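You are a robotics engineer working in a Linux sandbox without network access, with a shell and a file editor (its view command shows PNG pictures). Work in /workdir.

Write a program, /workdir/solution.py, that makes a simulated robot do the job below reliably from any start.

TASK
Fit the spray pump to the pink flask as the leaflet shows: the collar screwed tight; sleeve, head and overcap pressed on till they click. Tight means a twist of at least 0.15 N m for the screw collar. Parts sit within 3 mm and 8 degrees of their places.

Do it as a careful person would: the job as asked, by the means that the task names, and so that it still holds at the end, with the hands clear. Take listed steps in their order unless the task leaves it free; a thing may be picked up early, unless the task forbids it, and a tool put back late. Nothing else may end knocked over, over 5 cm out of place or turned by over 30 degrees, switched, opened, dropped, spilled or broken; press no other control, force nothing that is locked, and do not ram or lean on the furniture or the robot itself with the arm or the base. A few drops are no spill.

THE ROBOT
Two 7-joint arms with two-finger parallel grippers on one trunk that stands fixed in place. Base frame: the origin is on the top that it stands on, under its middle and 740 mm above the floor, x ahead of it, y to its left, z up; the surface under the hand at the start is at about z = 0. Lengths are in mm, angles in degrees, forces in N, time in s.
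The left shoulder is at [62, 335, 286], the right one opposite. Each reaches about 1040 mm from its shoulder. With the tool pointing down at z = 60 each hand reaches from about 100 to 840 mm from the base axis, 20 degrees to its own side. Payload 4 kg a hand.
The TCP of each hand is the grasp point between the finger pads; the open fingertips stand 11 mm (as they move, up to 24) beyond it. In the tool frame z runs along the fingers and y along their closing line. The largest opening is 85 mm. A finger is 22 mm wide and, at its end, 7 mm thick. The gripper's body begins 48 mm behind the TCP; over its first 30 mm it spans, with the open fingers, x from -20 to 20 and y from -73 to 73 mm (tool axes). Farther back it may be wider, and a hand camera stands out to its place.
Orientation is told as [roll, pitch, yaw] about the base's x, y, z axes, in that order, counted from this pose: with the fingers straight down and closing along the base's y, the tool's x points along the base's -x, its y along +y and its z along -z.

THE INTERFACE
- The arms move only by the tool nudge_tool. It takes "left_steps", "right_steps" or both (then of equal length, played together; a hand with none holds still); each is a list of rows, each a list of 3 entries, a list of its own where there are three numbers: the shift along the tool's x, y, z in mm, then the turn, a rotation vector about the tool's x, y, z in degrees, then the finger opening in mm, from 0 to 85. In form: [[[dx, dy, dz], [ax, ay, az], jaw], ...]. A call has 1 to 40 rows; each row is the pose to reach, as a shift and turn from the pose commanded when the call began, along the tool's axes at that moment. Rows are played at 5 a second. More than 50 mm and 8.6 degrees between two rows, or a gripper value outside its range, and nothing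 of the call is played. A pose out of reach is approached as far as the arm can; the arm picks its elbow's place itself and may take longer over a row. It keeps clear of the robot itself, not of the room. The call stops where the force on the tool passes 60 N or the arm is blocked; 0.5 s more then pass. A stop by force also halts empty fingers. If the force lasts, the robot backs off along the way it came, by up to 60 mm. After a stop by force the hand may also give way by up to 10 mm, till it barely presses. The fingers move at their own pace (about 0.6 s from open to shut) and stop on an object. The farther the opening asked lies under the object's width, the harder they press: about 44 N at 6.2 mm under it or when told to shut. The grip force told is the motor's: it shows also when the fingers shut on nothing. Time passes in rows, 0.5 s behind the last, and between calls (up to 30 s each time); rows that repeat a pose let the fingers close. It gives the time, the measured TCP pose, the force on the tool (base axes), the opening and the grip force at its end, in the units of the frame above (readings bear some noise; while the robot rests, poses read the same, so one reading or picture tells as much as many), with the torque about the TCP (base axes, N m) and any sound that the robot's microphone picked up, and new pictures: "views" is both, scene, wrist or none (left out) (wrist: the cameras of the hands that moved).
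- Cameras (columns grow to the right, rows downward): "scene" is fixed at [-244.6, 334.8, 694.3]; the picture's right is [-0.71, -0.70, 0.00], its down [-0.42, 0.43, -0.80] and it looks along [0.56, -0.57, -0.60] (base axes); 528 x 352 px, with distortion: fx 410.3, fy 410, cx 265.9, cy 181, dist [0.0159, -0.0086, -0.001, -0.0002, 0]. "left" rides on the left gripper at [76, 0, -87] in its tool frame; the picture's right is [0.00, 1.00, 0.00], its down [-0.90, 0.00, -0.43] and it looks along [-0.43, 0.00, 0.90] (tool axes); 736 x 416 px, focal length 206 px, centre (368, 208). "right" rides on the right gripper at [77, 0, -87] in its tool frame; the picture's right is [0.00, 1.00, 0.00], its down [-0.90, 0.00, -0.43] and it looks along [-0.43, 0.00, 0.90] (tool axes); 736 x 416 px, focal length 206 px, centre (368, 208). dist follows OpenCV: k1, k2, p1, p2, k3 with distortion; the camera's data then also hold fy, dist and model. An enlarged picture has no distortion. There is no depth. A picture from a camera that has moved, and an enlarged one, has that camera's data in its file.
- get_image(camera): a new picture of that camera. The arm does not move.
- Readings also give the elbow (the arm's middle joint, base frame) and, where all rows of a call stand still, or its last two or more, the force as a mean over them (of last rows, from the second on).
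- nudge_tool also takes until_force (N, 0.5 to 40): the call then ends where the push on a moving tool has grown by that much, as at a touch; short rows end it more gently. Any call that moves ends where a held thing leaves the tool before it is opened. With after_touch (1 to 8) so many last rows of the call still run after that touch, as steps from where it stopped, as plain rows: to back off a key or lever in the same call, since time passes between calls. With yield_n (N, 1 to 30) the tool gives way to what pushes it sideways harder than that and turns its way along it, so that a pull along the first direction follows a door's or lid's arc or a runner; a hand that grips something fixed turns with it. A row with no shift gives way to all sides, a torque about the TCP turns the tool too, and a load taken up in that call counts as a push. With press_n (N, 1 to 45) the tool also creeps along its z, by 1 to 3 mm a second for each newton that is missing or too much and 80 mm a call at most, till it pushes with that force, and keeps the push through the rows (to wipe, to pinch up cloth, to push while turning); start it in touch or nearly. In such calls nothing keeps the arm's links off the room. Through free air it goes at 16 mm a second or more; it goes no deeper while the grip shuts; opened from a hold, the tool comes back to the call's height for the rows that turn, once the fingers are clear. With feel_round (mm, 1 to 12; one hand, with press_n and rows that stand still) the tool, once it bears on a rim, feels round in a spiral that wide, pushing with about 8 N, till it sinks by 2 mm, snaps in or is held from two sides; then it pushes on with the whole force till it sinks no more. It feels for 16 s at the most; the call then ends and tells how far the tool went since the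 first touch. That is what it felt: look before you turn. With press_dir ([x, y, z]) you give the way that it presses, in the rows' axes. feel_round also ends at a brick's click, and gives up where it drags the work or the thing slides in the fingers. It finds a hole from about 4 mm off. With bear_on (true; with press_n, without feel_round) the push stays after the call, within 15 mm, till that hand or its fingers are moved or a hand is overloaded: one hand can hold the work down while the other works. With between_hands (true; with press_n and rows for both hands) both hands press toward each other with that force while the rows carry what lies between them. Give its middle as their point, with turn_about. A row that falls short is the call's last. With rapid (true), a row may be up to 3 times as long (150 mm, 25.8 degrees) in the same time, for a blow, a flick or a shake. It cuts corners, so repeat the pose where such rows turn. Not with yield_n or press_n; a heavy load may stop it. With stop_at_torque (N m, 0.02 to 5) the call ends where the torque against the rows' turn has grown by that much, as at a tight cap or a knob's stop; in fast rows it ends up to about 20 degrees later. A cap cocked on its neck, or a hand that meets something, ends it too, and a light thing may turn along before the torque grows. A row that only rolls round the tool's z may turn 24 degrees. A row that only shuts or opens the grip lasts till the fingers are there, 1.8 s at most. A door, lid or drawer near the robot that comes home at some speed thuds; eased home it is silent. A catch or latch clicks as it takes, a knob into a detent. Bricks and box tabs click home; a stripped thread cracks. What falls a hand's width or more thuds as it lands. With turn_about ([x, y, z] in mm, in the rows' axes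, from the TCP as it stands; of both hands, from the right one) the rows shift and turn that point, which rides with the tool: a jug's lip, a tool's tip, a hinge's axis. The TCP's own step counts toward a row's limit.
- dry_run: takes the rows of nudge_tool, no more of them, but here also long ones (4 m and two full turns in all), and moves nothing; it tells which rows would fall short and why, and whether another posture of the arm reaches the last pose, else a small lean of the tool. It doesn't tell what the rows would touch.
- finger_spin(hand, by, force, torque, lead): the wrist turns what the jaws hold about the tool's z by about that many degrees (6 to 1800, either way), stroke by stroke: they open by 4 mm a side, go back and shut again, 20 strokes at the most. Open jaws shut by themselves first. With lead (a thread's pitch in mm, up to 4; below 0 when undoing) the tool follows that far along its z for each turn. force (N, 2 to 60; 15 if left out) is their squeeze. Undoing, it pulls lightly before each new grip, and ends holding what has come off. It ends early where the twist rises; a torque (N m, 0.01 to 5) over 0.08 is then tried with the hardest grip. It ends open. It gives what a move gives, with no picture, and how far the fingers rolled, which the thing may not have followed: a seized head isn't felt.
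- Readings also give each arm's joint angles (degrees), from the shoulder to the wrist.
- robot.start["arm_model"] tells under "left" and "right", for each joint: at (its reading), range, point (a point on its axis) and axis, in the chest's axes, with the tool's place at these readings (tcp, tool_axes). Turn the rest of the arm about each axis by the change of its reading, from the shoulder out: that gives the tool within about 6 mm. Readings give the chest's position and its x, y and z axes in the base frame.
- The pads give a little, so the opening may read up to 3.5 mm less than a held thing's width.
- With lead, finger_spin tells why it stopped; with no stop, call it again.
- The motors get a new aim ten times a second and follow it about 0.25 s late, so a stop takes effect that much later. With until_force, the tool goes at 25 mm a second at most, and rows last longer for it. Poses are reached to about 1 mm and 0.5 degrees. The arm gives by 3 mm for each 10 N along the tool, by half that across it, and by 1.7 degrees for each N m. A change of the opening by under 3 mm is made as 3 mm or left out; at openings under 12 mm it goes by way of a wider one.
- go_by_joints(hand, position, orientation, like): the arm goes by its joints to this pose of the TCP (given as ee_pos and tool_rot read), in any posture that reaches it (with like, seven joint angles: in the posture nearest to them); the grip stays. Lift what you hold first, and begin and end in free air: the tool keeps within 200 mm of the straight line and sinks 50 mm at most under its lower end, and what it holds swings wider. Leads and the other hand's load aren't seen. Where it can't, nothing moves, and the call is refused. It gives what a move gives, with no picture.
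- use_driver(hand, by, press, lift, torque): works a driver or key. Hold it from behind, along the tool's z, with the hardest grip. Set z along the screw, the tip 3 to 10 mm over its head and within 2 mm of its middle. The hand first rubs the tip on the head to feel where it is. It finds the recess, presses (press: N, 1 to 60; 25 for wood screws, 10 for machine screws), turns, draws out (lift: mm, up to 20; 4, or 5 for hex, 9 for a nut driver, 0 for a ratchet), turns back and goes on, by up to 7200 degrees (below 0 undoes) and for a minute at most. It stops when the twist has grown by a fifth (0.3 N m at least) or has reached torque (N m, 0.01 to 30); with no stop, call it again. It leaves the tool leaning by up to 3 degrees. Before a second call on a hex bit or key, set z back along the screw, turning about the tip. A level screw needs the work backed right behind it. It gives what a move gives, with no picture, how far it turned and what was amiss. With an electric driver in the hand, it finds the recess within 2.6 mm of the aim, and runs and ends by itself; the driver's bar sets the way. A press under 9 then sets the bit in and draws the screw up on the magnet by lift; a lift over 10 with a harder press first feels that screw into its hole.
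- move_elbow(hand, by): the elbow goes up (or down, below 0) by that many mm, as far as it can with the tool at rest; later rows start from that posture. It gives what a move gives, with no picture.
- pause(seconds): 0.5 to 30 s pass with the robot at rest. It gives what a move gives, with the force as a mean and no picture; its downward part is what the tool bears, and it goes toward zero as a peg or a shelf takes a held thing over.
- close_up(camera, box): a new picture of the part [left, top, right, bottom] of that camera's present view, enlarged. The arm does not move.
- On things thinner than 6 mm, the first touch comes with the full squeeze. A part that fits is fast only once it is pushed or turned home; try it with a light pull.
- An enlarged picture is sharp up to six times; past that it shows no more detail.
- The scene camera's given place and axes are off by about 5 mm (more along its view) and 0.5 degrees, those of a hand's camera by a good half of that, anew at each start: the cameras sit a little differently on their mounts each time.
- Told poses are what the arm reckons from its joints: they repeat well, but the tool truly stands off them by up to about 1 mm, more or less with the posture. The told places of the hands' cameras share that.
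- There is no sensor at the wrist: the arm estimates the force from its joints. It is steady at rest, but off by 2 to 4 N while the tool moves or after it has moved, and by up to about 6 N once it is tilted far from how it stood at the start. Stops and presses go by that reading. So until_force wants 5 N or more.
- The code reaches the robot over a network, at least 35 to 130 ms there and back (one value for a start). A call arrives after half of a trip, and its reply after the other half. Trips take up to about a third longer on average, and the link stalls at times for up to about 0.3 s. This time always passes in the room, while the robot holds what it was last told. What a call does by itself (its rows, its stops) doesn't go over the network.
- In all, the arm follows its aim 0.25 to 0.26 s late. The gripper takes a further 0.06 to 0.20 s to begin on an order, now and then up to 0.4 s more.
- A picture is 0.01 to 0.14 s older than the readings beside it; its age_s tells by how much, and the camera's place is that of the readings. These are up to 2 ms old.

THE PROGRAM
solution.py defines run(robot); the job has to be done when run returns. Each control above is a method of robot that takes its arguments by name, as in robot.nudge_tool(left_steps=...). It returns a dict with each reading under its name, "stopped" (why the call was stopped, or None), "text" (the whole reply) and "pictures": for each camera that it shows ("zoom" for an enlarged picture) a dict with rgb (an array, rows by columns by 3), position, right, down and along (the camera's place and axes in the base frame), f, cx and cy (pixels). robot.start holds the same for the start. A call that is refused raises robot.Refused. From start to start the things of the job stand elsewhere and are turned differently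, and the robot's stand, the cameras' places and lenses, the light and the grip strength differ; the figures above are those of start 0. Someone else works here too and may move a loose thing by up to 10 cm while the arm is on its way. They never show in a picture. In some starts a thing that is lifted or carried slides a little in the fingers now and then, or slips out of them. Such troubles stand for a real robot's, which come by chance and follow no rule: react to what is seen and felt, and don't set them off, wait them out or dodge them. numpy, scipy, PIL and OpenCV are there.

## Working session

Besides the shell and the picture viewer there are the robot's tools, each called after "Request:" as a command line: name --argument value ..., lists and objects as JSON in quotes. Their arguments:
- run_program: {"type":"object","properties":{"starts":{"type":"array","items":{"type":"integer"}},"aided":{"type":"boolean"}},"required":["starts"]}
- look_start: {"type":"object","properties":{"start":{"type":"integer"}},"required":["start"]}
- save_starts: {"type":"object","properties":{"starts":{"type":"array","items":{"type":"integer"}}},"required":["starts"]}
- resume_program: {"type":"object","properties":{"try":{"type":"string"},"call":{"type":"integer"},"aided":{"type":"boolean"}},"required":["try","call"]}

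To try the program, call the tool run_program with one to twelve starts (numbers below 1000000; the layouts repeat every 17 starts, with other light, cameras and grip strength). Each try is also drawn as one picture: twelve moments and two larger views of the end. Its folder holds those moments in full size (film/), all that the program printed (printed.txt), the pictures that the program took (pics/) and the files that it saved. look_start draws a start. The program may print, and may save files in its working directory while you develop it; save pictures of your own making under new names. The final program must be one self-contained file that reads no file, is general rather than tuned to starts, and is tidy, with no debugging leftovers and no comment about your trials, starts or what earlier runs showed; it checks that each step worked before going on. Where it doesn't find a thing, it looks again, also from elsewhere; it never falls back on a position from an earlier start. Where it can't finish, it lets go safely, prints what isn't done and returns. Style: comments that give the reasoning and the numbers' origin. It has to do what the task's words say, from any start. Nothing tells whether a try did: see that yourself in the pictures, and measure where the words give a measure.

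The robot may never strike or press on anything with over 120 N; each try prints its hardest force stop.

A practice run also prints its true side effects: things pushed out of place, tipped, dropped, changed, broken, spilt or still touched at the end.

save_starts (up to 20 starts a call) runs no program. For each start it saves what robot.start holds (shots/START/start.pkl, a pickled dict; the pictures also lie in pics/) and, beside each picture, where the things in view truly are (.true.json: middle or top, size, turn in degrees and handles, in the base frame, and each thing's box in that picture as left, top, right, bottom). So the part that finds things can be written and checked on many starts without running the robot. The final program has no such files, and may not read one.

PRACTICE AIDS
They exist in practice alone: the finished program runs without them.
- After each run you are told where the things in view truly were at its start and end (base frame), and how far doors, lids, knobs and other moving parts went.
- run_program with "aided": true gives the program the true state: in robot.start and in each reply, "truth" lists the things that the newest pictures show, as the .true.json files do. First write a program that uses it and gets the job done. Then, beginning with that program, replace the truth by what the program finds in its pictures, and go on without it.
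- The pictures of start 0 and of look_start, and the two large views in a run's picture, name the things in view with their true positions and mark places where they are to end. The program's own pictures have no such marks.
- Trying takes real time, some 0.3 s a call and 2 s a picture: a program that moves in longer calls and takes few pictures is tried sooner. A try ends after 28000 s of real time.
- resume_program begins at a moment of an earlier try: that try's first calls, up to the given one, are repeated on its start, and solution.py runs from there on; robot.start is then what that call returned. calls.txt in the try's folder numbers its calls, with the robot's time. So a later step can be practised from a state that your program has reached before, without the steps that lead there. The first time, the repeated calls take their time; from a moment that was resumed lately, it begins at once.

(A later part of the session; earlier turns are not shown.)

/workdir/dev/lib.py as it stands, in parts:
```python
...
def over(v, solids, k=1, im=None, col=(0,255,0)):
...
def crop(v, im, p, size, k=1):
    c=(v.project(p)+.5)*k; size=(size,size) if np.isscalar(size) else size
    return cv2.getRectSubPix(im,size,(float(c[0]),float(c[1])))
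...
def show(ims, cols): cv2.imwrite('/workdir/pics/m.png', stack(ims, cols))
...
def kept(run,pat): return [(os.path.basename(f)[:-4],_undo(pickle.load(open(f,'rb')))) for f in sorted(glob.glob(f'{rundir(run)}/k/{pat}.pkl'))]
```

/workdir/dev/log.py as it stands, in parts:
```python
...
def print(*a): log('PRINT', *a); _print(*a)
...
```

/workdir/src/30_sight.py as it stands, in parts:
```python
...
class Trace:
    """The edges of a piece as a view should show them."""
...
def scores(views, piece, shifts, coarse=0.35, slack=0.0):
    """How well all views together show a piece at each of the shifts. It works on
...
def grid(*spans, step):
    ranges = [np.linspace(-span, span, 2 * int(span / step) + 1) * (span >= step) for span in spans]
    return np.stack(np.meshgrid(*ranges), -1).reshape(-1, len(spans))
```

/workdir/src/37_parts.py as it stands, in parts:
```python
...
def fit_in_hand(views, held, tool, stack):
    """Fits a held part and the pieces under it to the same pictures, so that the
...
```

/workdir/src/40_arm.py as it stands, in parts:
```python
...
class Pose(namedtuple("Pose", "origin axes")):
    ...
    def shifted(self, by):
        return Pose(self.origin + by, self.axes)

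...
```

```bash
cd /workdir && cat src/60_handling.py
```

```text
# ---------------------------------------------------------------------------
# Picking up and setting down
# ---------------------------------------------------------------------------

# How far the hand stands back from a grasp for its last look.
STAND_BACK = 45.0

Grasp = namedtuple("Grasp", "arm piece hold spin opening")


class Hands:
    """An open or shut gripper's surface, as its fingers and the bulk behind them."""

    def __init__(self, *openings):
        points = np.concatenate([hand_points(opening) for opening in openings])
        front = points[:, 2] > fingertip(max(openings)) - 42
        self.fingers, self.bulk = points[front], hand_points(max(openings))
        self.bulk = self.bulk[self.bulk[:, 2] <= fingertip(max(openings)) - 42]

    def room(self, pose, solids):
        """The gap to the solids. The bulk is known less well than the fingers, by 4 mm."""
        return min(clearance(pose.place(self.fingers), solids), clearance(pose.place(self.bulk), solids) - 4)


class Handler(Scout):
    """Takes loose parts, however they lie, and brings them to a goal.

    Goals are pairs of a piece and the hand's spin about it.
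    """

    def __init__(self, robot):
        super().__init__(robot)
        # How wide the fingers open to let go.
        self.opening = 0.0
        # The poses in which taking a part has failed.
        self.failed = []

    def fitted(self):
        """The neck and the parts that are on it, as keys of things."""
        return [NECK] + [part for part in PARTS if part not in self.loose]

    def placings(self, arm, held, opening, goals, without, rise=45):
        """The poses that bring a held piece to a goal and so far over it, with
        their costs, the easiest first."""
        options = []
        for goal, spin in goals:
            pose = pose_for(held, goal, spin)
            if pose.tilt < 100:
                # From underneath, the camera would not see where the part goes.
                under = max(-pose.axes[2, 0] - 0.3, 0)
                slant = min(goal.tilt, abs(90 - goal.tilt))
                options.append((max(arm.strain(pose), arm.strain(pose.shifted(rise * UP)))
                                + pose.tilt / 60 + 2 * under + slant / 8, pose))
        hands, solids = Hands(opening), [TABLE] + self.solids(without)
        for cost, pose in sorted(options, key=lambda option: option[0]):
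            if cost < np.inf and hands.room(pose, solids) > 0.3:
                gap = clearance(arm.outline(pose, hands.bulk), solids)
                if gap > 8:
                    yield cost, pose

    def table_goals(self, arm, piece, lying):
        """Goals on the two free spots of the table that are handiest for an arm."""
        spots, solids = self.on_table(grid(360, 150, 0, step=30)), self.solids(self.loose[:1])
        room = np.min([solid.distance(spots + 15 * UP) for solid in solids], axis=0)
        # From 380 to 600 mm off the shoulder, the hand can both stand upright and lean.
        awkward = np.maximum(np.abs(np.linalg.norm((spots - arm.shoulder)[:, :2], axis=1) - 490) - 110, 0)
        merit = 3 * np.minimum(room, 110) - 4 * awkward - np.linalg.norm(spots - piece.centre, axis=1) / 5
        shape, goals = piece.shape, []
        for _ in range(2):
            spot = spots[np.argmax(merit)]
            merit[np.linalg.norm(spots - spot, axis=1) < 120] = -np.inf
            if lying:
                goals += [(Piece(shape, spot + shape.radius * UP - shape.middle * heading(bearing),
                                 heading(bearing)), spin) for bearing in range(0, 360, 20) for spin in (0, 180)]
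            else:
                goals += [(Piece(shape, spot), spin) for spin in range(0, 360, 20)]
        return goals

    def grasps(self, part, piece, goals, lying, free):
        """Grasps that are clear of everything both here and at an arm's goals, the best first."""
        pieces = [piece, piece.flipped()] if part is SPRING else [piece]
        without = [part] + self.fitted()
        near = [solid for solid in self.solids([part]) if solid.distance(piece.centre) < 400]
        families = [holds(part, lean, lying, free) for lean in range(-165, 181, 15)]
        if lying and part.shape.squat:
            families += [end_holds(part, sign) for sign in (1, -1)]
        queue, count = [], itertools.count()
        for ways, arm in itertools.product(filter(None, families), self.arms):
            placing = next(self.placings(arm, ways[0].held, ways[0].span + 10, goals[arm], without), None)
            for end, spin in itertools.product(pieces, range(0, 360, 6)) if placing else ():
                pose = pose_for(ways[0].held, end, spin)
                if pose.tilt < 70:
                    back = pose.shifted(-STAND_BACK * pose.axes[:, 2])
                    # Far over on the other side, the other arm is in the way.
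                    across = max(-arm.outward * pose.wrist[1] - 120, 0) / 50
                    failures = sum(max(pose.gap_to(other)) < 20 for other in self.failed)
                    cost = placing[0] + across + 3 * failures + pose.tilt / 25 + max(
                        arm.strain(pose), arm.strain(back), arm.strain(back.shifted(80 * UP)))
                    if cost < np.inf:
                        queue.append((cost + ways[0].cost, next(count), Grasp(arm, end, None, spin, None), ways))
        heapq.heapify(queue)
        hands = {(width, gap): Hands(width, span + gap) for gap in (10, 5)
                 for width, span in {hold[2:] for ways in families for hold in ways}}

        # Each stance waits in the queue with the least that it may cost, and
        # returns to it with its true cost once its best hold is known.
        offered = {arm: [] for arm in self.arms}
        while queue:
            least, _, grasp, ways = heapq.heappop(queue)
            # Whoever asks for more could not get to those before, nor will to their like.
            stance, before = pose_for(ways[0].held, grasp.piece, grasp.spin), offered[grasp.arm]
            if len(before) == 15 or any(stance.gap_to(other)[1] < 14 for other in before):
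                continue
            if grasp.hold:
                before.append(stance)
                yield grasp
                continue
            best = np.inf, None
            for hold in ways:
                if hold.cost >= best[0]:
                    break
                pose = pose_for(hold.held, grasp.piece, grasp.spin)
                hand = hands[hold.width, 10]
                low = (hand.fingers @ pose.axes[2]).min() + pose.origin[2]
                if low < 0.2 or (hand.bulk @ pose.axes[2]).min() + pose.origin[2] < 4:
                    continue
                for gap in (10, 5):
                    room = hands[hold.width, gap].room(pose, near)
                    cost = hold.cost + max(5 - room, 0) + (10 - gap) / 5 + max(1.5 - low, 0) / 3
                    if (room > 0.7 and cost < best[0]
                            and clearance(hold.held.rings(16), hand_boxes(hold.width + 1)) > 0):
                        best = cost, grasp._replace(hold=hold, opening=hold.span + gap)
                    if room > 5 or room < -3:
                        break
                if room < -30:
                    break
            if best[1]:
                heapq.heappush(queue, (least - ways[0].cost + best[0], next(count), best[1], ways))

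    def pick(self, part, piece, goals, lying, free):
        """Takes the part in a grasp that suits the goals. Gives the arm, or None if there is no such grasp."""
        for grasp in self.grasps(part, piece, goals, lying, free):
            arm, pose = grasp.arm, pose_for(grasp.hold.held, grasp.piece, grasp.spin)
            back = pose.shifted(-STAND_BACK * pose.axes[:, 2])
            self.rest(self.other(arm))
            arm.set_jaw(grasp.opening)
            self.opening = grasp.opening
            if self.travel(arm, back, then=[pose, pose.shifted(90 * UP)]):
                try:
                    self.take(part, grasp)
                except Trouble:
                    self.failed.append(pose)
                    raise
                return arm
        return None

    def sharpen(self, arm, part, piece):
        """A piece's place by a look from the posture of the grasp. That shares the
        grasp's errors, and shows whether the part is still there."""
        rings = piece.rings()
        view = self.view(arm, rings[rings[:, 2] > piece.most[2] - 45], 10, [part])
        views = [for_fitting(part, view, piece.centre)]
        piece, _ = search(views, piece, grid(6, 6, 0, step=0.3))
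        yaw = 2 * abs(np.sin(np.radians(piece.tilt))) + 0.02
        piece = nudged(piece, refine(lambda x: [(views[0], nudged(piece, x))], [1, 1, 0.02, yaw, 0.02]))
        if support(views, piece)[0] < 0.33:
            raise Trouble(f"the {part.name} has been moved")
        return piece

    def grip(self, arm, part, width):
        # 4 mm under its width make about 19 N.
        arm.set_jaw(max(width - 4, 0))
        if not width - 2.5 < arm.opening < width + 2:
            raise Trouble(f"the fingers did not close on the {part.name}")

    def check_hold(self, arm, part):
        if not arm.gripping():
            raise Trouble(f"the {part.name} has slipped out of the fingers")

    def take(self, part, grasp):
        arm, hold = grasp.arm, grasp.hold
        piece = self.sharpen(arm, part, grasp.piece)
        pose = pose_for(hold.held, piece, grasp.spin)
        near = pose.shifted(-min(piece.most[2] - piece.least[2] + 8, 30) * pose.axes[:, 2])
        arm.follow(line(arm.pose, near, 10))
        arm.settle(near)
        if not arm.feel(pose, 7):
            # Touching the table a little early does no harm.
            if arm.pose.gap_to(pose)[0] > 2.5:
                raise Trouble(f"the fingers met something beside the {part.name}")
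        else:
            arm.settle(pose)
        self.grip(arm, part, hold.width)
        arm.held = piece.seen_from(*arm.pose)
        del self.things[part]
        # Straight up, and slowly till it is out of any socket.
        clear = max([box.most[2] for box in self.solids() if box.distance(piece.centre) < 1], default=0)
        first = arm.pose.shifted((max(clear - piece.least[2], 0) + 12) * UP)
        arm.follow(line(arm.pose, first, 6) + line(first, first.shifted(25 * UP), 15))

    def carry(self, arm, goals, rise):
        """Takes what the arm holds to so far over the first goal that it can get to.
        Gives the pose at that goal."""
        for _ in range(2):
            options = self.placings(arm, arm.held, self.opening, goals, self.fitted(), rise)
            for _, pose in itertools.islice(options, 24):
                if self.travel(arm, pose.shifted(rise * UP), then=[pose]):
                    return pose
            self.rest(arm)
        raise Trouble("there is no way to carry the part")

    def let_go(self, arm):
        arm.held = None
        arm.set_jaw(max(self.opening, arm.opening + 5))
        arm.back_off(STAND_BACK)

    def lower(self, arm, part):
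        """Feels its way straight down till the held part rests on something, and leaves it there."""
        arm.feel(arm.pose.shifted(-(arm.held.moved(*arm.pose).rings(24)[:, 2].min() + 2) * UP), 5)
        piece = arm.held.moved(*arm.pose)
        self.things[part], self.spots[part] = [piece], [piece.centre]
        self.let_go(arm)

    def set_down(self, arm, part, goals):
        pose = self.carry(arm, goals, 45)
        arm.follow(line(arm.pose, pose.shifted(12 * UP), 8))
        arm.settle(pose.shifted(12 * UP))
        self.lower(arm, part)

    def fetch(self, part, goals):
        """Gets a part into a hand so that it can go to the goals; gives that arm. If it
        lies amiss for that, it is first stood up or laid down in a free place."""
        for _ in range(4):
            piece = self.locate(part)
            arm = self.pick(part, piece, dict.fromkeys(self.arms, goals), False, part.free)
            if arm:
                return arm
            for lying in (False, True) if part.shape.squat else (True,):
                halfway = {arm: self.table_goals(arm, piece, lying) for arm in self.arms}
                arm = self.pick(part, piece, halfway, lying, 1)
                if arm:
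                    self.set_down(arm, part, halfway[arm])
                    break
            else:
                break
        raise Trouble(f"there is no way to take the {part.name}")

    def give_up(self, arm, part):
        """Empties a hand. A part that it still holds goes to a free place on the table."""
        if arm.held and arm.gripping():
            piece = arm.held.moved(*arm.pose)
            arm.play(line(arm.pose, arm.pose.shifted(max(RIM + 45 - piece.least[2], 0) * UP), 8))
            for lying in (False, True) if part.shape.squat else (True, False):
                with suppress(Trouble):
                    return self.set_down(arm, part, self.table_goals(arm, piece, lying))
            self.lower(arm, part)
        elif arm.held or arm.pose.gap_to(arm.home)[0] > 10:
            if arm.held:
                self.spots[part] = [arm.pose.origin * [1, 1, 0] + 10 * UP]
            self.let_go(arm)

    def withdraw(self):
        """After a trouble, and at the end: takes both hands away, empty."""
        for arm in sorted(self.arms, key=lambda arm: arm.held is not None):
            with suppress(Trouble, self.robot.Refused):
                self.give_up(arm, (self.loose or PARTS)[0])
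            with suppress(Trouble, self.robot.Refused):
                self.rest(arm)
```

```bash
cd /workdir/dev && cat > t50.py <<'E'
from lib import *
ims=[]
for k in (333,344):
    (_,a),=kept('030_start57',f'{k:04d}_fit*')
    views,held,tool,st=a
    piece,share,off=fit_in_hand(views,held,tool,st)
    print(piece.foot,share,off,held.foot)
    for v in views:
        ims.append(crop(v,over(v,[piece],im=over(v,[held],col=(0,0,255))),held.centre,(400,400)))
show(ims,3)
E
python3 t50.py
```

```text
[246.97 -89.97 133.75] 0.32354428166652827 [ 1.78  0.82 -0.23] [249.41 -99.98 123.9 ]
[ 252.43 -100.31  127.87] 0.4989033502112738 [1.06 0.37 0.11] [250.99 -98.64 126.3 ]
```

View /workdir/pics/m.png

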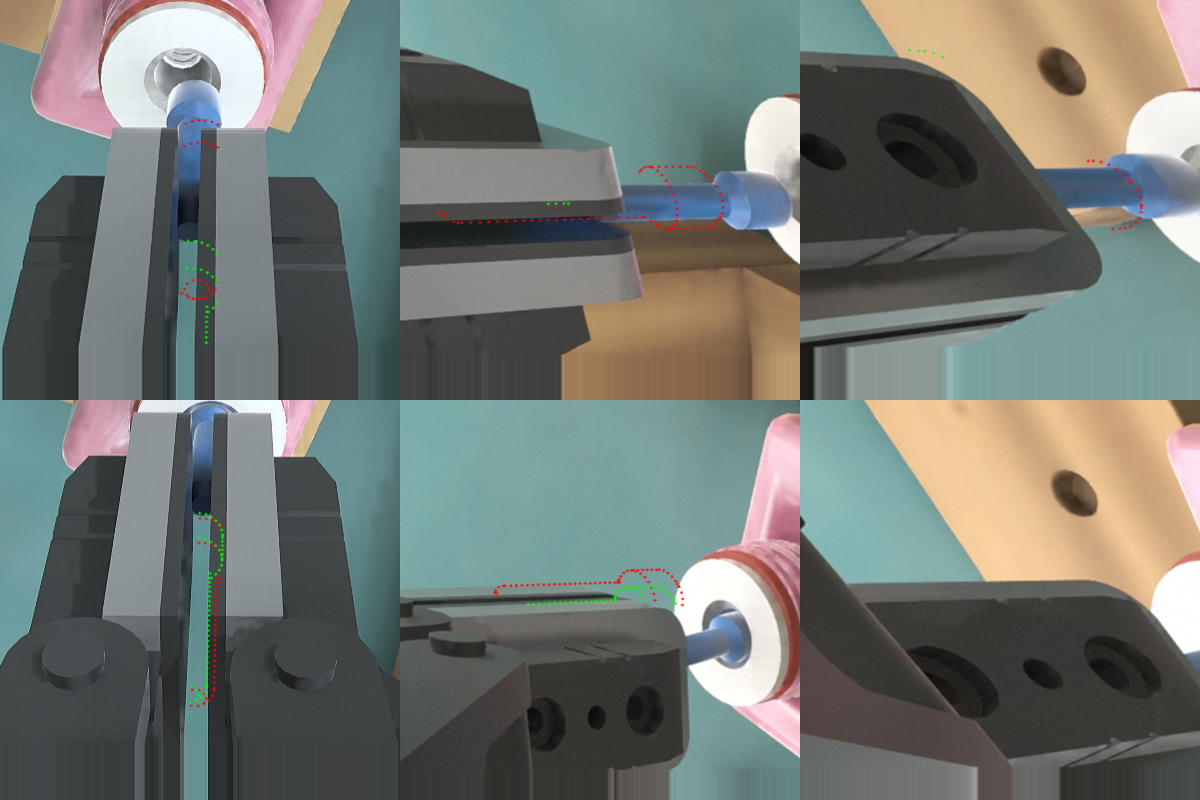

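```bash
cd /workdir && cat src/30_sight.py; sed -n 1,118p src/37_parts.py
```

```text
# ---------------------------------------------------------------------------
# Fitting solids to pictures
# ---------------------------------------------------------------------------

# The edge response that a wrong fit collects in an ordinary picture.
CHANCE = 0.2


class View:
    """A picture with its camera; solids are the things known to hide others in it."""

    def __init__(self, rgb, eye, axes, focal, centre, solids=()):
        self.rgb, self.eye, self.axes = rgb, eye, axes
        self.focal, self.centre, self.solids = focal, np.array(centre, float), list(solids)
        self.table, self.cache = None, {}

    @staticmethod
    def of(picture):
        axes = np.column_stack([picture[name] for name in ("right", "down", "along")])
        # The camera's data count from the picture's corner, arrays from a pixel's middle.
        return View(np.asarray(picture["rgb"]), np.array(picture["position"], float), axes,
                    picture["f"], (picture["cx"] - 0.5, picture["cy"] - 0.5))

    def but(self, **changes):
        view = copy.copy(self)
        view.__dict__.update(changes)
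        return view

    def corrected(self, error):
        """With the camera shifted (mm) and turned (degrees) along its own axes."""
        spin = Rotation.from_rotvec(error[3:], degrees=True).as_matrix()
        return self.but(eye=self.eye + self.axes @ error[:3], axes=self.axes @ spin)

    def behind(self, solids):
        return self.but(solids=self.solids + list(solids))

    def repainted(self, rgb):
        return self.but(rgb=rgb, cache={})

    def project(self, points):
        q = (np.asarray(points, float) - self.eye) @ self.axes
        return q[..., :2] / np.maximum(q[..., 2:], 1.0) * self.focal + self.centre

    def ray(self, pixel):
        return unit((np.asarray(pixel) - self.centre) / self.focal @ self.axes[:, :2].T + self.axes[:, 2])

    def on_level(self, pixel, z):
        ray = self.ray(pixel)
        return self.eye + ray * (z - self.eye[2]) / np.minimum(ray[..., 2:], -1e-3)

    def scale(self, point):
        """Pixels to the millimetre at a point."""
        return self.focal / max((point - self.eye) @ self.axes[:, 2], 1.0)

    def holds(self, pixels, border=0):
        size = np.array(self.rgb.shape[1::-1])
        return ((pixels >= border) & (pixels <= size - 1 - border)).all(-1)

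    def hidden(self, points):
        out = np.zeros(len(points), bool)
        # The lines end short of the eye, which sits in the camera's own housing.
        ends = self.eye + 25 * unit(points - self.eye)
        for solid in self.solids:
            out |= solid.blocks(points, ends)
        return out

    def shrunk(self, by):
        key = ("shrunk", by)
        if key not in self.cache:
            h, w = self.rgb.shape[:2]
            whole = self.rgb[:h - h % by, :w - w % by].astype(np.float32)
            self.cache[key] = cv2.resize(whole, (w // by, h // by), interpolation=cv2.INTER_AREA), {}
        rgb, cache = self.cache[key]
        return self.but(rgb=rgb, cache=cache, focal=self.focal / by,
                        centre=(self.centre + 0.5) / by - 0.5)

    def edge_field(self):
        """Per pixel, the cosine and sine of twice the edge's direction, scaled to
        about 1 on any clear edge. A matching edge so counts for a fit, a crossing
        one against it, and clutter for nothing."""
        if "edges" not in self.cache:
            # The square root lifts the edges of dark things.
            image = cv2.GaussianBlur(np.sqrt(self.rgb.astype(np.float32) + 4), (0, 0), 1.0)
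            gx, gy = (cv2.Sobel(image, cv2.CV_32F, *d, scale=1 / 8) for d in ((1, 0), (0, 1)))
            xx, yy, xy = (gx * gx).sum(2), (gy * gy).sum(2), (gx * gy).sum(2)
            # Most of a picture is plain, so its median gradient is the grain.
            grain = 6 * np.median(xx + yy) + 0.03 ** 2
            peak = cv2.dilate(xx + yy, np.ones((5, 5), np.uint8)) + grain
            self.cache["edges"] = np.dstack([(xx - yy) / peak, 2 * xy / peak])
        return self.cache["edges"]


class Trace:
    """The edges of a piece as a view should show them."""

    def __init__(self, view, piece, spacing):
        points, tangents, outward, weight = piece.edges(view.eye, spacing)
        pixels = view.project(points)
        keep = view.holds(pixels, 2) & ~view.hidden(points + 0.3 * outward)
        self.view, self.piece = view, piece
        self.points, self.pixels = points[keep], pixels[keep]
        along = view.project(self.points + 0.1 * tangents[keep]) - self.pixels
        # An edge counts by the length that it shows, in mm.
        shown = np.linalg.norm(along, axis=1) / (0.1 * view.scale(piece.centre))
        self.weight = weight[keep] * np.minimum(shown, 1) * spacing
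        self.normals = unit(along[:, ::-1] * [1, -1])
        nx, ny = self.normals.T
        self.doubled = np.column_stack([nx * nx - ny * ny, 2 * nx * ny])

    def response(self, offsets):
        """How well the picture has each edge at these offsets (px) across it."""
        at = (self.pixels[:, None] + offsets[:, None] * self.normals[:, None]).astype(np.float32)
        field = cv2.remap(self.view.edge_field(), at, None, cv2.INTER_LINEAR)
        return (field * self.doubled[:, None]).sum(2)

    def misses(self, reach):
        """How far off (px) the best edge within reach lies, and how clear it is."""
        offsets = np.arange(-reach - 0.5, reach + 0.6, 0.5)
        response = self.response(offsets)
        best = 1 + np.argmax((response * np.exp(-0.5 * (offsets / reach) ** 2))[:, 1:-1], axis=1)
        before, peak, after = (response[np.arange(len(best)), best + i] for i in (-1, 0, 1))
        between = (after - before) / np.maximum(4 * peak - 2 * before - 2 * after, 1e-3)
        return offsets[best] + 0.5 * np.clip(between, -1, 1), np.maximum(peak, 0)

    def shift_scores(self, reach):
        """The summed response for every shift of the whole trace by up to reach px."""
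        field = np.pad(self.view.edge_field(), ((reach, reach), (reach, reach), (0, 0)))
        scores = np.zeros((2 * reach + 1, 2 * reach + 1), np.float32)
        factors = (self.doubled * self.weight[:, None]).astype(np.float32)
        for (u, v), factor in zip(np.rint(self.pixels).astype(int), factors):
            scores += field[v:v + 2 * reach + 1, u:u + 2 * reach + 1] @ factor
        return cv2.GaussianBlur(scores, (0, 0), 0.7)


def at_scale(view, piece, millimetres):
    """The view, shrunk till a pixel spans about so much at the piece."""
    return view.shrunk(max(1, int(round(view.scale(piece.centre) * millimetres))))


def spacing_for(piece):
    return float(np.clip(piece.size / 35, 0.5, 1.2))


def scores(views, piece, shifts, coarse=0.35, slack=0.0):
    """How well all views together show a piece at each of the shifts. It works on
    pixels that are coarse mm wide, and forgives each view an error of slack mm."""
    total = np.zeros(len(shifts))
    for view in views:
        view = at_scale(view, piece, coarse)
        trace = Trace(view, piece, 1.3 * spacing_for(piece))
        moves = view.project(piece.centre + shifts) - view.project(piece.centre)
        reach = int(np.abs(moves).max()) + 2
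        at = (moves + reach).astype(np.float32)[:, None]
        table = trace.shift_scores(reach)
        if slack:
            table = cv2.dilate(table, disc(view, piece.centre, 2 * slack))
        total += np.concatenate([cv2.remap(table, chunk, None, cv2.INTER_LINEAR)[:, 0]
                                 for chunk in np.array_split(at, len(at) // 30000 + 1)])
        total -= CHANCE * trace.weight.sum()
    return total


def search(views, piece, shifts, coarse=0.35):
    """The piece at the best of the shifts, and its score."""
    total = scores(views, piece, shifts, coarse)
    return piece.shifted(shifts[np.argmax(total)]), total.max()


def refine(scene, spread, start=None, reaches=(0.9, 0.6, 0.4, 0.3, 0.3)):
    """Gauss-Newton fit of some numbers to the edges in the pictures.

    scene(numbers) gives pairs of a view and a piece. The numbers are expected
    at zero, give or take the spread; reaches are in mm.
    """
    spread = np.asarray(spread, float)
    x = np.zeros(len(spread)) if start is None else np.array(start, float)
    for reach in reaches:
        normal, pull = np.diag(spread ** -2), -x * spread ** -2
        varied = [scene(x + 0.01 * step) for step in np.eye(len(x))]
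        for i, (view, piece) in enumerate(scene(x)):
            small = at_scale(view, piece, 0.15)
            trace = Trace(small, piece, spacing_for(piece))
            if not len(trace.points):
                continue
            scale = small.scale(piece.centre)
            miss, clear = trace.misses(max(reach * scale, 1.5))
            miss /= scale
            base, slopes = view.project(trace.points), []
            for other_view, other in (pairs[i] for pairs in varied):
                moved = other_view.project(piece.carry(trace.points, other))
                slopes.append(((moved - base) * trace.normals).sum(1))
            slopes = np.array(slopes).T / (0.01 * view.scale(piece.centre))
            # A millimetre of clear edge is good to about 0.4 mm; strays fade out.
            weight = trace.weight * clear / (1 + (2 * miss / reach) ** 2) / 0.4 ** 2
            normal += slopes.T @ (slopes * weight[:, None])
            pull += slopes.T @ (miss * weight)
        x += np.linalg.solve(normal, pull)
    return x


def support(views, piece):
    """The share of a piece's edges that the views show, and a score for comparing
    poses, in which an edge that is missing counts against."""
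    found = expected = 0.0
    for view in views:
        small = at_scale(view, piece, 0.2)
        trace = Trace(small, piece, spacing_for(piece))
        if len(trace.points):
            slack = max(0.2 * small.scale(piece.centre), 0.8)
            found += trace.weight @ trace.response(np.linspace(-slack, slack, 5)).max(1)
            expected += trace.weight.sum()
    return found / max(expected, 8.0), found - 1.5 * CHANCE * expected


def nudged(piece, x, axes=np.eye(3)):
    """The piece, shifted by x[:3] along the axes, and tipped about its middle: by x[3]
    about the third axis, as far as that lies across it, and by x[4] the other way."""
    across = np.cross(piece.axis, axes[:, 2])
    across = unit(across) if np.linalg.norm(across) > 1e-3 else axes[:, 0]
    tip = x[3] * np.cross(across, piece.axis) + x[4] * across
    axis = Rotation.from_rotvec(tip, degrees=True).apply(piece.axis)
    return Piece(piece.shape, piece.centre + axes @ x[:3] - piece.shape.middle * axis, axis)


def grid(*spans, step):
    ranges = [np.linspace(-span, span, 2 * int(span / step) + 1) * (span >= step) for span in spans]
    return np.stack(np.meshgrid(*ranges), -1).reshape(-1, len(spans))


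def blobs(view, part, wood):
    """Where the part's colour shows, as pairs of a misfit in size and a point.
    Whatever lies on the view's solids is left out, and wood may bear the part."""
    height, width = view.rgb.shape[:2]
    if "covered" not in view.cache:
        pixels = np.stack(np.meshgrid(np.arange(2, width, 4), np.arange(2, height, 4)), -1)
        covered = view.hidden(view.on_level(pixels.reshape(-1, 2), 1)).reshape(pixels.shape[:2])
        covered = cv2.dilate(covered.astype(np.uint8), np.ones((3, 3), np.uint8))
        view.cache["covered"] = cv2.resize(covered, (width, height), interpolation=cv2.INTER_NEAREST) > 0
    mask = (coloured(view, part.colour) & ~view.cache["covered"]).astype(np.uint8)
    # Close the gaps between the spring's turns, then wipe out the fringes of edges.
    brush = disc(view, view.on_level((width / 2, height / 2), 0), 2.5)
    mask = cv2.morphologyEx(cv2.morphologyEx(mask, cv2.MORPH_CLOSE, brush), cv2.MORPH_OPEN, brush)
    _, labels, stats, middles = cv2.connectedComponentsWithStats(mask)
    ground = coloured(view, "table") | coloured(view, "wood")
    shape, found = part.shape, []
    for label, (area, pixel) in enumerate(zip(stats[1:, cv2.CC_STAT_AREA], middles[1:]), 1):
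        above = min(shape.radius, shape.middle)
        sight = view.on_level(pixel, np.arange(100, above, -1.0)[:, None])
        borne = [box.distance(sight - above * UP) < 0 for box in wood]
        point = sight[np.argmax(np.any(borne + [np.arange(len(sight)) == len(sight) - 1], axis=0))]
        size = area / view.scale(point) ** 2 * (view.ray(pixel) @ view.axes[:, 2])
        misfit = abs(np.log(size / np.sqrt(shape.area * np.pi * shape.radius ** 2)))
        # A part has table or wood all round it. Shade and glare, which have no colour
        # either, lie against something else.
        near = cv2.dilate((labels == label).astype(np.uint8), brush)
        rim = cv2.dilate(near, brush, iterations=2) > near
        misfit += (4 if part.colour in PALE else 1) * (1 - ground[rim].sum() / (rim.sum() + 1))
        if misfit < 3:
            found.append((misfit, point))
    return found


def sightings(views, parts, wood, within):
    """For each part, the places within a box where it may be, the likeliest first."""
    seen = {part: [(misfit, point) for view in views for misfit, point in blobs(view, part, wood)
                   if within.distance(point) < 0] for part in parts}
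    places = {}
    # The plainest parts choose first, and the others are unlikely to lie in the same place.
    for part in sorted(parts, key=lambda part: (PALE.get(part.colour, 0),
                                                min((misfit for misfit, _ in seen[part]), default=0))):
        found = [(misfit + 2 * any(np.linalg.norm((point - spots[0])[:2]) < other.shape.radius + 8
                                   for other, spots in places.items() if spots), point)
                 for misfit, point in seen[part]]
        places[part] = []
        for _, point in sorted(found, key=lambda entry: entry[0]):
            if all(np.linalg.norm(point - known) > 20 for known in places[part]):
                places[part].append(point)
    return places


def for_fitting(part, view, point):
    """The view to fit a part in. For the spring, its thin wire is made into a solid."""
    if part is not SPRING:
        return view
    image = cv2.GaussianBlur(np.sqrt(view.rgb.astype(np.float32) + 4), (0, 0), 1.0)
    brush = disc(view, point, 2.6)
    thin = cv2.morphologyEx(image, cv2.MORPH_CLOSE, brush) - cv2.morphologyEx(image, cv2.MORPH_OPEN, brush)
    return view.repainted((14 * np.tanh(np.linalg.norm(thin, axis=2, keepdims=True) / 4)) ** 2 * np.ones(3))


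def settled(views, piece, tips):
    """A piece that is about right, fitted to the views. tips tells by how many degrees
    it may be off: turned about the vertical, and tipped."""
    reach = max(piece.size / 2 * np.radians(max(tips)), 0.5)
    for reaches in ((reach, 0.7 * reach), (0.7, 0.5, 0.4, 0.3)):
        piece, _ = search(views, piece, grid(2, 2, 2, step=0.3))
        piece = nudged(piece, refine(lambda x: [(view, nudged(piece, x)) for view in views],
                                     [2, 2, 2, *tips], reaches=reaches))
    return piece


Answer = namedtuple("Answer", "score support piece")


def recognise(part, views, point, levels):
    """How the part lies near a point, with its lowest spot on one of the levels: the
    best answer, and then the one that has it turned end for end."""
    shape = part.shape
    views = [for_fitting(part, view, point) for view in views]
    coarse = float(np.clip(Piece(shape, point).size / 45, 0.35, 0.9))

    def answer(piece, tips):
        piece = settled(views, piece, tips)
        share, score = support(views, piece)
        # A part that stands or lies flat is likelier than one that leans, and the
        # spring's vague outline is little proof of a lean.
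        return Answer(score + (0.3 if part is SPRING else 0.12) * abs(score) * (tips[1] < 1), share, piece), tips

    def answers(axes, tips):
        tried = []
        for axis in axes:
            piece = Piece(shape, point - shape.middle * axis, axis)
            for drop in np.array(levels) - piece.rings(24)[:, 2].min():
                tried.append(search(views, piece.shifted(drop * UP), grid(18, 18, 0, step=coarse), coarse))
        return [answer(piece, tips) for piece, _ in sorted(tried, key=lambda entry: -entry[1])[:4]]

    found = answers([UP, -UP], (0.02, 0.02))
    if max(entry.support for entry, _ in found) < 0.6:
        found += answers([heading(bearing) for bearing in range(0, 360, 8)], (5, 0.02))
        found += answers([heading(bearing, elevation) for elevation in range(-83, 84, 11)
                          for bearing in np.arange(0, 360, 11 / np.cos(np.radians(elevation)))], (6, 6))
    best, tips = max(found, key=lambda entry: entry[0].score)
    flipped, _ = answer(best.piece.flipped(), tips)
    return sorted([best, flipped], key=lambda entry: -entry.score)


def colour_share(part, views, piece):
    """How much of what shows of a piece has the part's colour, or glares."""
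    shape, shares = piece.shape, []
    middles = Shape(np.column_stack([(shape.start + shape.end) / 2 + 0.2 * shape.normal, shape.weight]))
    points = Piece(middles, piece.foot, piece.axis).rings(24)
    for view in views:
        mask = coloured(view, part.colour) | (view.rgb.min(2) > 225)
        values, inside = sampled(view, mask, points)
        shares += list(values[inside & ~view.behind([piece]).hidden(points)])
```

```bash
cd /workdir/dev && cat > t51.py <<'E'
from lib import *
(_,a),=kept('030_start57',f'0333_fit*')
views,held,tool,st=a
axes = tool[:, [2, 0, 1]]
slides = grid(14, 10, 1.1, step=max(held.shape.detail, 0.2)) @ axes.T
print(held.shape.detail, len(slides), [len(v.solids) for v in views])
loc=slides@axes
ss=[scores(views[:1], held, slides, held.shape.detail)]+[scores([v], held, slides, held.shape.detail, slack=0.5) for v in views[1:]]
tot=sum(ss)-0.3*np.linalg.norm(slides,axis=1)
for name,m in (('best',np.ones(len(loc),bool)),('true',(abs(loc[:,0]-9.3)<1.5)&(abs(loc[:,1])<1.5)),('zero',np.linalg.norm(loc,axis=1)<1.2)):
    i=np.flatnonzero(m)[np.argmax(tot[m])]; print(name,loc[i],[round(s[i],1) for s in ss],tot[i])
true=held.shifted(axes@[9.3,0,0])
ims=[crop(v,over(v,[true],im=over(v,[held],col=(0,0,255))),true.centre,(400,400)) for v in views]
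for v in views: print(Trace(v,held,1).weight.sum(),Trace(v,true,1).weight.sum())
show(ims,3)
E
python3 t51.py
```

```text
0.35 32319 [17, 15, 15]
best [-7.7  -3.21 -1.1 ] [np.float64(-1.9), np.float64(10.6), np.float64(0.5)] 6.7002275852139785
true [ 8.05 -0.36  0.73] [np.float64(-3.8), np.float64(5.5), np.float64(0.3)] -0.3861454125870347
zero [-0.35  0.71 -0.73] [np.float64(-3.9), np.float64(0.2), np.float64(-0.8)] -4.819751752784836
13.573712135742802 24.123533473188186
50.542743499467946 60.01361324575903
16.430559521010927 36.45341773358671
```

```bash
cd /workdir && cat dev/slides.py; for r in 027 028 029 030; do python3 dev/slides.py "${r}_*" 2>&1 | cut -c1-220; done | head -70; nproc
```

```text
import re,glob,sys,numpy as np
def vecs(s): return [np.array([float(x) for x in v.replace(',',' ').split()]) for v in re.findall(r'\[([-\d. ,e]+)\]',s)]
for f in sorted(glob.glob(f'/workdir/runs/{sys.argv[1]}/log.txt')):
    plan=None; out=[]
    for l in open(f):
        if ' take ' in l and 'RAISED' not in l and 'held' in l:
            v=vecs(l[l.index('held'):]); plan=(v[0],v[1]); name=l.split('take ')[1].split(' G')[0]
        elif ' align ' in l and 'held<' in l:
            v=vecs(l[l.index('held<'):]); d=v[0]-plan[0]; a=np.degrees(np.arccos(np.clip(v[1]@plan[1]/np.linalg.norm(v[1])/np.linalg.norm(plan[1]),-1,1)))
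            t=re.search(r'tilt(\d+)',l); now=re.search(r'now\(.*? t([\d.]+)',l)
            if np.hypot(d[0],d[2])>2.2 or a>3: out.append(f"{l.split()[0]}:{name} d{d.round(1)} a{a:.0f} T{t and t.group(1)}/{now.group(1)}")
            plan=(v[0],v[1])
        elif 'left the tool' in l and 'PRINT' not in l and '!' in l: out.append(l.split()[0]+':OUT '+name)
    print(f[14:-8], out)
027_start10 ['270:OUT pump body', '436:pump body d[ 2.9 -1.2  1.8] a2 T6/90.6', '450:pump body d[-0.5 -2.8  3.3] a3 T3/87.7', '1012:OUT sleeve']
027_start11 ['378:OUT pump body', '1078:OUT sleeve', '1188:OUT head']
027_start12 ['883:OUT sleeve']
027_start13 ['503:piston d[-1.6 -0.4 -0.4] a4 T1/1.2', '855:piston d[-1.   0.3 -0.4] a3 T1/0.7', '1550:OUT sleeve']
027_start16 ['490:piston d[-0.6 -0.4 -0. ] a4 T1/0.7', '936:OUT sleeve']
027_start3 ['386:spring d[-1.6  0.4 -0.9] a4 T11/98.3', '818:OUT sleeve']
027_start4 ['448:piston d[-0.2 -0.2 -0.1] a7 T0/0.2', '815:OUT sleeve']
027_start6 ['331:pump body d[ 0.9 -1.8 -2.1] a1 T1/1.3', '417:OUT spring', '1028:OUT sleeve']
027_start7 ['1020:OUT sleeve', '1076:OUT sleeve']
027_start8 ['404:OUT spring', '1043:OUT sleeve', '1087:OUT sleeve']
028_start34 ['282:pump body d[-3.1 -1.5  0.9] a2 TNone/0.1', '347:pump body d[-2.6 -1.2 -0.8] a2 TNone/3.3']
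028_start35 []
028_start36 ['308:pump body d[-0.1  1.3 -4.4] a1 TNone/14.9', '361:pump body d[-3.2 -0.7  0.2] a2 TNone/16.3', '403:pump body d[-2.4 -0.7 -5.8] a1 TNone/14.2']
028_start37 ['316:pump body d[-4.1  0.2 -1.4] a2 TNone/1.1', '400:pump body d[-6.7  1.6 -2.4] a4 TNone/4.1', '413:pump body d[ 4.   1.  -0.2] a2 TNone/7.8', '582:pump body d[ 1.4  0.8 10.1] a5 TNone/89.9']
028_start38 []
028_start39 ['379:spring d[-2.1  0.9  1.6] a1 TNone/0.2']
028_start40 []
028_start41 ['279:pump body d[ 1.9 -0.3  2.3] a1 TNone/29.4']
028_start43 ['269:pump body d[-0.5 -1.2 -2.7] a1 TNone/15.2']
028_start48 ['369:spring d[-1.1 -1.2  2.3] a0 TNone/15.2']
028_start49 []
028_start50 []
029_start36 ['934:overcap d[-2.   0.8  1.1] a1 TNone/74.8']
029_start37 ['844:head d[ 0.1 -1.  -0.3] a5 TNone/0.5']
029_start42 ['930:OUT sleeve']
029_start44 ['746:OUT sleeve', '961:OUT overcap', '1086:overcap d[-0.  -1.1 -2.8] a2 TNone/0.4']
029_start45 []
029_start46 ['748:OUT sleeve', '748:OUT sleeve']
029_start47 []
029_start51 []
029_start52 []
029_start56 []
029_start57 []
029_start58 ['279:pump body d[ 4.4 -0.   3.7] a4 TNone/29.6', '1030:OUT head']
030_start40 []
030_start43 ['360:pump body d[-0.9 -0.2 -2.6] a1 T1/14.6', '442:spring d[-1.5  0.4 -1.6] a1 T0/0.4', '608:collar d[-0.4  0.4 -3.4] a0 T0/0.1']
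030_start46 ['409:OUT pump body']
030_start57 ['393:spring d[ 2.2 -0.2 -1.4] a1 T0/0.1', '486:piston d[-10.8  -1.3  -9.6] a0 T0/0.1', '502:piston d[ 2.1 -0.8 -1.6] a0 T8/0.4', '521:OUT piston', '954:piston d[0.6 1.2 0.4] a4 T3/90.6']
2
```

```bash
cd /workdir && cat src/45_holds.py; grep -n "def \|^class " src/10_solids.py src/35_finding.py src/50_bench.py src/55_scout.py; sed -n '/^def coloured/,/^def sampled/p' src/35_finding.py; sed -n '/^def sampled/,/^$/p' src/35_finding.py
```

```text
# ---------------------------------------------------------------------------
# Ways to hold a part
# ---------------------------------------------------------------------------

# held is the piece in the tool frame; the pads touch it at width, and must open past span.
Hold = namedtuple("Hold", "cost held width span")


def holds(part, lean, lying, free):
    """The ways to hold a part whose axis leans so many degrees from the fingers'
    line toward the camera, the surest first.

    Once the part is held upright, or lying, it must stand out under the pads by free mm.
    """
    shape, (c, s, _) = part.shape, heading(lean)
    axis, across = np.array([s, 0, -c]), np.array([c, 0, s])
    down = across * np.sign(s + 1e-9) if lying else -axis
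    step = float(np.clip(Piece(shape, UP).size / 25, 0.75, 2))
    found = []
    for rank, (low, high) in enumerate(part.bands):
        width = 2 * shape.radius_at((low + high) / 2)
        tip = fingertip(width)
        # The pad is this core with a rim of 4 mm.
        core, middle = Box((-7, -50, tip - 34), (7, 50, tip - 4)), np.array([0, 0, tip - 7])
        slides = grid(14, 0, 14 + (high - low) / 2, step=step)
        feet = middle + slides[:, :1] * across + (slides[:, 2:] - (low + high) / 2) * axis
        # Slide them all a little, so that one row of them leaves just enough free.
        spare = feet @ down + (Piece(shape, 0 * UP, axis).rings() @ down).max() \
            - (core.corners() @ down).max() - 4 - free
        slack = spare[spare > 0].min(initial=step)
        feet, spare = feet - slack * down, spare - slack
        touching = feet[:, None] + np.linspace(low, high, 21)[:, None] * axis
        inside = 4 - core.distance(touching)
        lengths = (inside > 1).mean(1) * (high - low)
        for i in np.flatnonzero((lengths >= min(high - low, 4)) & (spare > -0.01)):
            cost = (0.8 * (lean != 0) + 2 * rank + 3 * max(1 - lengths[i] / min(high - low, 11), 0)
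                    + 0.5 * max(4.5 - inside[i].max(), 0)
                    + 0.06 * np.linalg.norm(touching[i, inside[i] > 1].mean(0) - middle))
            found.append(Hold(cost, Piece(shape, feet[i], axis), width, 2 * shape.radius))
    return sorted(found, key=lambda hold: hold.cost)


def end_holds(part, sign):
    """A squat part that lies close along a block can still be taken by its ends."""
    shape, axis = part.shape, heading(90 * sign)
    # With the fingertips so high over the table, and the part so far off the pads' middle.
    return [Hold(2 + 0.1 * (lift + abs(x)), Piece(shape, [x, 0, fingertip(shape.high) - shape.radius + lift]
                                                  - shape.high / 2 * axis, axis), shape.high, shape.high)
            for lift, x in ((2, 0), (2, -3), (2, 3), (5, 0), (5, -3), (5, 3))]


def pose_for(held, piece, spin):
    """The tool's pose that brings what it holds onto a piece, spun so far about its
    axis. At no spin the fingers close level, and point down if they hold it by its ends."""
    def frame(axis, closing):
        normal = unit(np.cross(axis, closing))
        return np.column_stack([axis, normal, np.cross(axis, normal)])

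    level = np.cross(UP, piece.axis) if abs(piece.axis[2]) < 0.999 else heading(0)
    across = heading(90) if abs(held.axis[1]) < 0.7 else np.cross(-UP, held.axis)
    axes = frame(piece.axis, turn(piece.axis, spin) @ level) @ frame(held.axis, across).T
    return Pose(piece.foot - axes @ held.foot, axes)
src/10_solids.py:10:def unit(v):
src/10_solids.py:15:def turn(axis, degrees):
src/10_solids.py:20:def angle(a, b):
src/10_solids.py:24:def heading(degrees, elevation=0.0):
src/10_solids.py:29:def azimuth(v):
src/10_solids.py:33:def wrap(degrees):
src/10_solids.py:37:def swing(a, b):
src/10_solids.py:45:def frame_about(z):
src/10_solids.py:51:class Box:
src/10_solids.py:54:    def __init__(self, low, high, origin=(0, 0, 0), axes=np.eye(3)):
src/10_solids.py:63:    def moved(self, origin, axes):
src/10_solids.py:66:    def carry(self, points, other):
src/10_solids.py:70:    def corners(self):
src/10_solids.py:74:    def surface(self, spacing):
src/10_solids.py:79:    def distance(self, points):
src/10_solids.py:83:    def blocks(self, points, ends):
src/10_solids.py:91:    def edges(self, eye, spacing):
src/10_solids.py:106:class Shape:
src/10_solids.py:117:    def __init__(self, profile):
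src/10_solids.py:132:    def radius_at(self, height):
src/10_solids.py:136:class Coil(Shape):
src/10_solids.py:142:    def __init__(self, radius, height, pitch, wire):
src/10_solids.py:146:    def edges(self, eye, spacing):
src/10_solids.py:159:class Piece:
src/10_solids.py:162:    def __init__(self, shape, foot, axis=UP):
src/10_solids.py:169:    def at(self, height):
src/10_solids.py:173:    def centre(self):
src/10_solids.py:177:    def tilt(self):
src/10_solids.py:180:    def moved(self, origin, axes):
src/10_solids.py:183:    def shifted(self, by):
src/10_solids.py:186:    def flipped(self):
src/10_solids.py:189:    def carry(self, points, other):
src/10_solids.py:192:    def seen_from(self, origin, axes):
src/10_solids.py:195:    def rings(self, count=12):
src/10_solids.py:201:    def distance(self, points):
src/10_solids.py:213:    def blocks(self, points, ends):
src/10_solids.py:236:    def edges(self, eye, spacing):
src/35_finding.py:25:def tints(rgb):
src/35_finding.py:30:def table_tint(rgb):
src/35_finding.py:37:def coloured(view, colour):
src/35_finding.py:44:def disc(view, point, millimetres):
src/35_finding.py:49:def sampled(view, image, points):
src/35_finding.py:58:def evidence(view, colour):
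src/35_finding.py:74:def agreement(views, colour, points):
src/35_finding.py:80:def place_fixture(fixture, views, area, taken=(), facing=None):
src/35_finding.py:84:    def merit(places, spacing):
src/35_finding.py:119:def refine_fixture(fixture, views, place, off=5.0):
src/35_finding.py:122:    def scene(x):
src/35_finding.py:130:def calibrate(views, rim):
src/35_finding.py:141:    def misses(x):
src/50_bench.py:7:def in_the_way(solids, eye, target, radius):
src/50_bench.py:14:class Bench:
src/50_bench.py:17:    def __init__(self, robot):
src/50_bench.py:22:    def other(self, arm):
src/50_bench.py:25:    def solids(self, without=()):
src/50_bench.py:28:    def around(self, arm, without=()):
src/50_bench.py:34:    def unfold(self):
src/50_bench.py:43:    def lift(self, arm):
src/50_bench.py:47:    def rehome(self, arm):
src/50_bench.py:55:    def travel(self, arm, goal, without=(), then=()):
src/50_bench.py:64:    def rest(self, arm):
src/50_bench.py:72:    def view(self, arm, points, margin, without=()):
src/50_bench.py:78:    def vantages(self, arm, points, distance, elevations, unlike, without, side):
src/50_bench.py:107:    def look(self, arm, points, margin, distance=200, elevations=(55, 70, 40), unlike=(), without=(), side=None):
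src/50_bench.py:122:    def looks(self, arm, count, points, margin, views=(), **options):
src/50_bench.py:132:    def nearer(self, point):
src/55_scout.py:7:class Scout(Bench):
src/55_scout.py:10:    def __init__(self, robot):
src/55_scout.py:15:    def stand(self, fixture, place):
src/55_scout.py:19:    def on_table(self, points):
src/55_scout.py:24:    def explore(self):
src/55_scout.py:50:    def calibrate(self, arm):
src/55_scout.py:71:    def survey(self, wide=()):
src/55_scout.py:103:    def levels(self, point, radius):
src/55_scout.py:112:    def examine(self, part, point):
src/55_scout.py:144:    def locate(self, part):
def coloured(view, colour):
    if "tints" not in view.cache:
        view.cache["tints"] = tints(view.rgb) - view.table
    low, high = np.array(COLOURS[colour]).T
    return ((view.cache["tints"] > low) & (view.cache["tints"] < high)).all(2)


def disc(view, point, millimetres):
    size = 2 * max(int(round(millimetres * view.scale(point) / 2)), 1) + 1
    return cv2.getStructuringElement(cv2.MORPH_ELLIPSE, (size, size))


def sampled(view, image, points):
def sampled(view, image, points):
    """An image's values where the points fall, and which of them fall on it."""
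    pixels = view.project(points)
    inside = view.holds(pixels) & ((points - view.eye) @ view.axes[:, 2] > 1)
    values = np.zeros(len(points))
    values[inside] = map_coordinates(image.astype(np.float32, copy=False), pixels[inside].T[::-1], order=1)
    return values, inside
```

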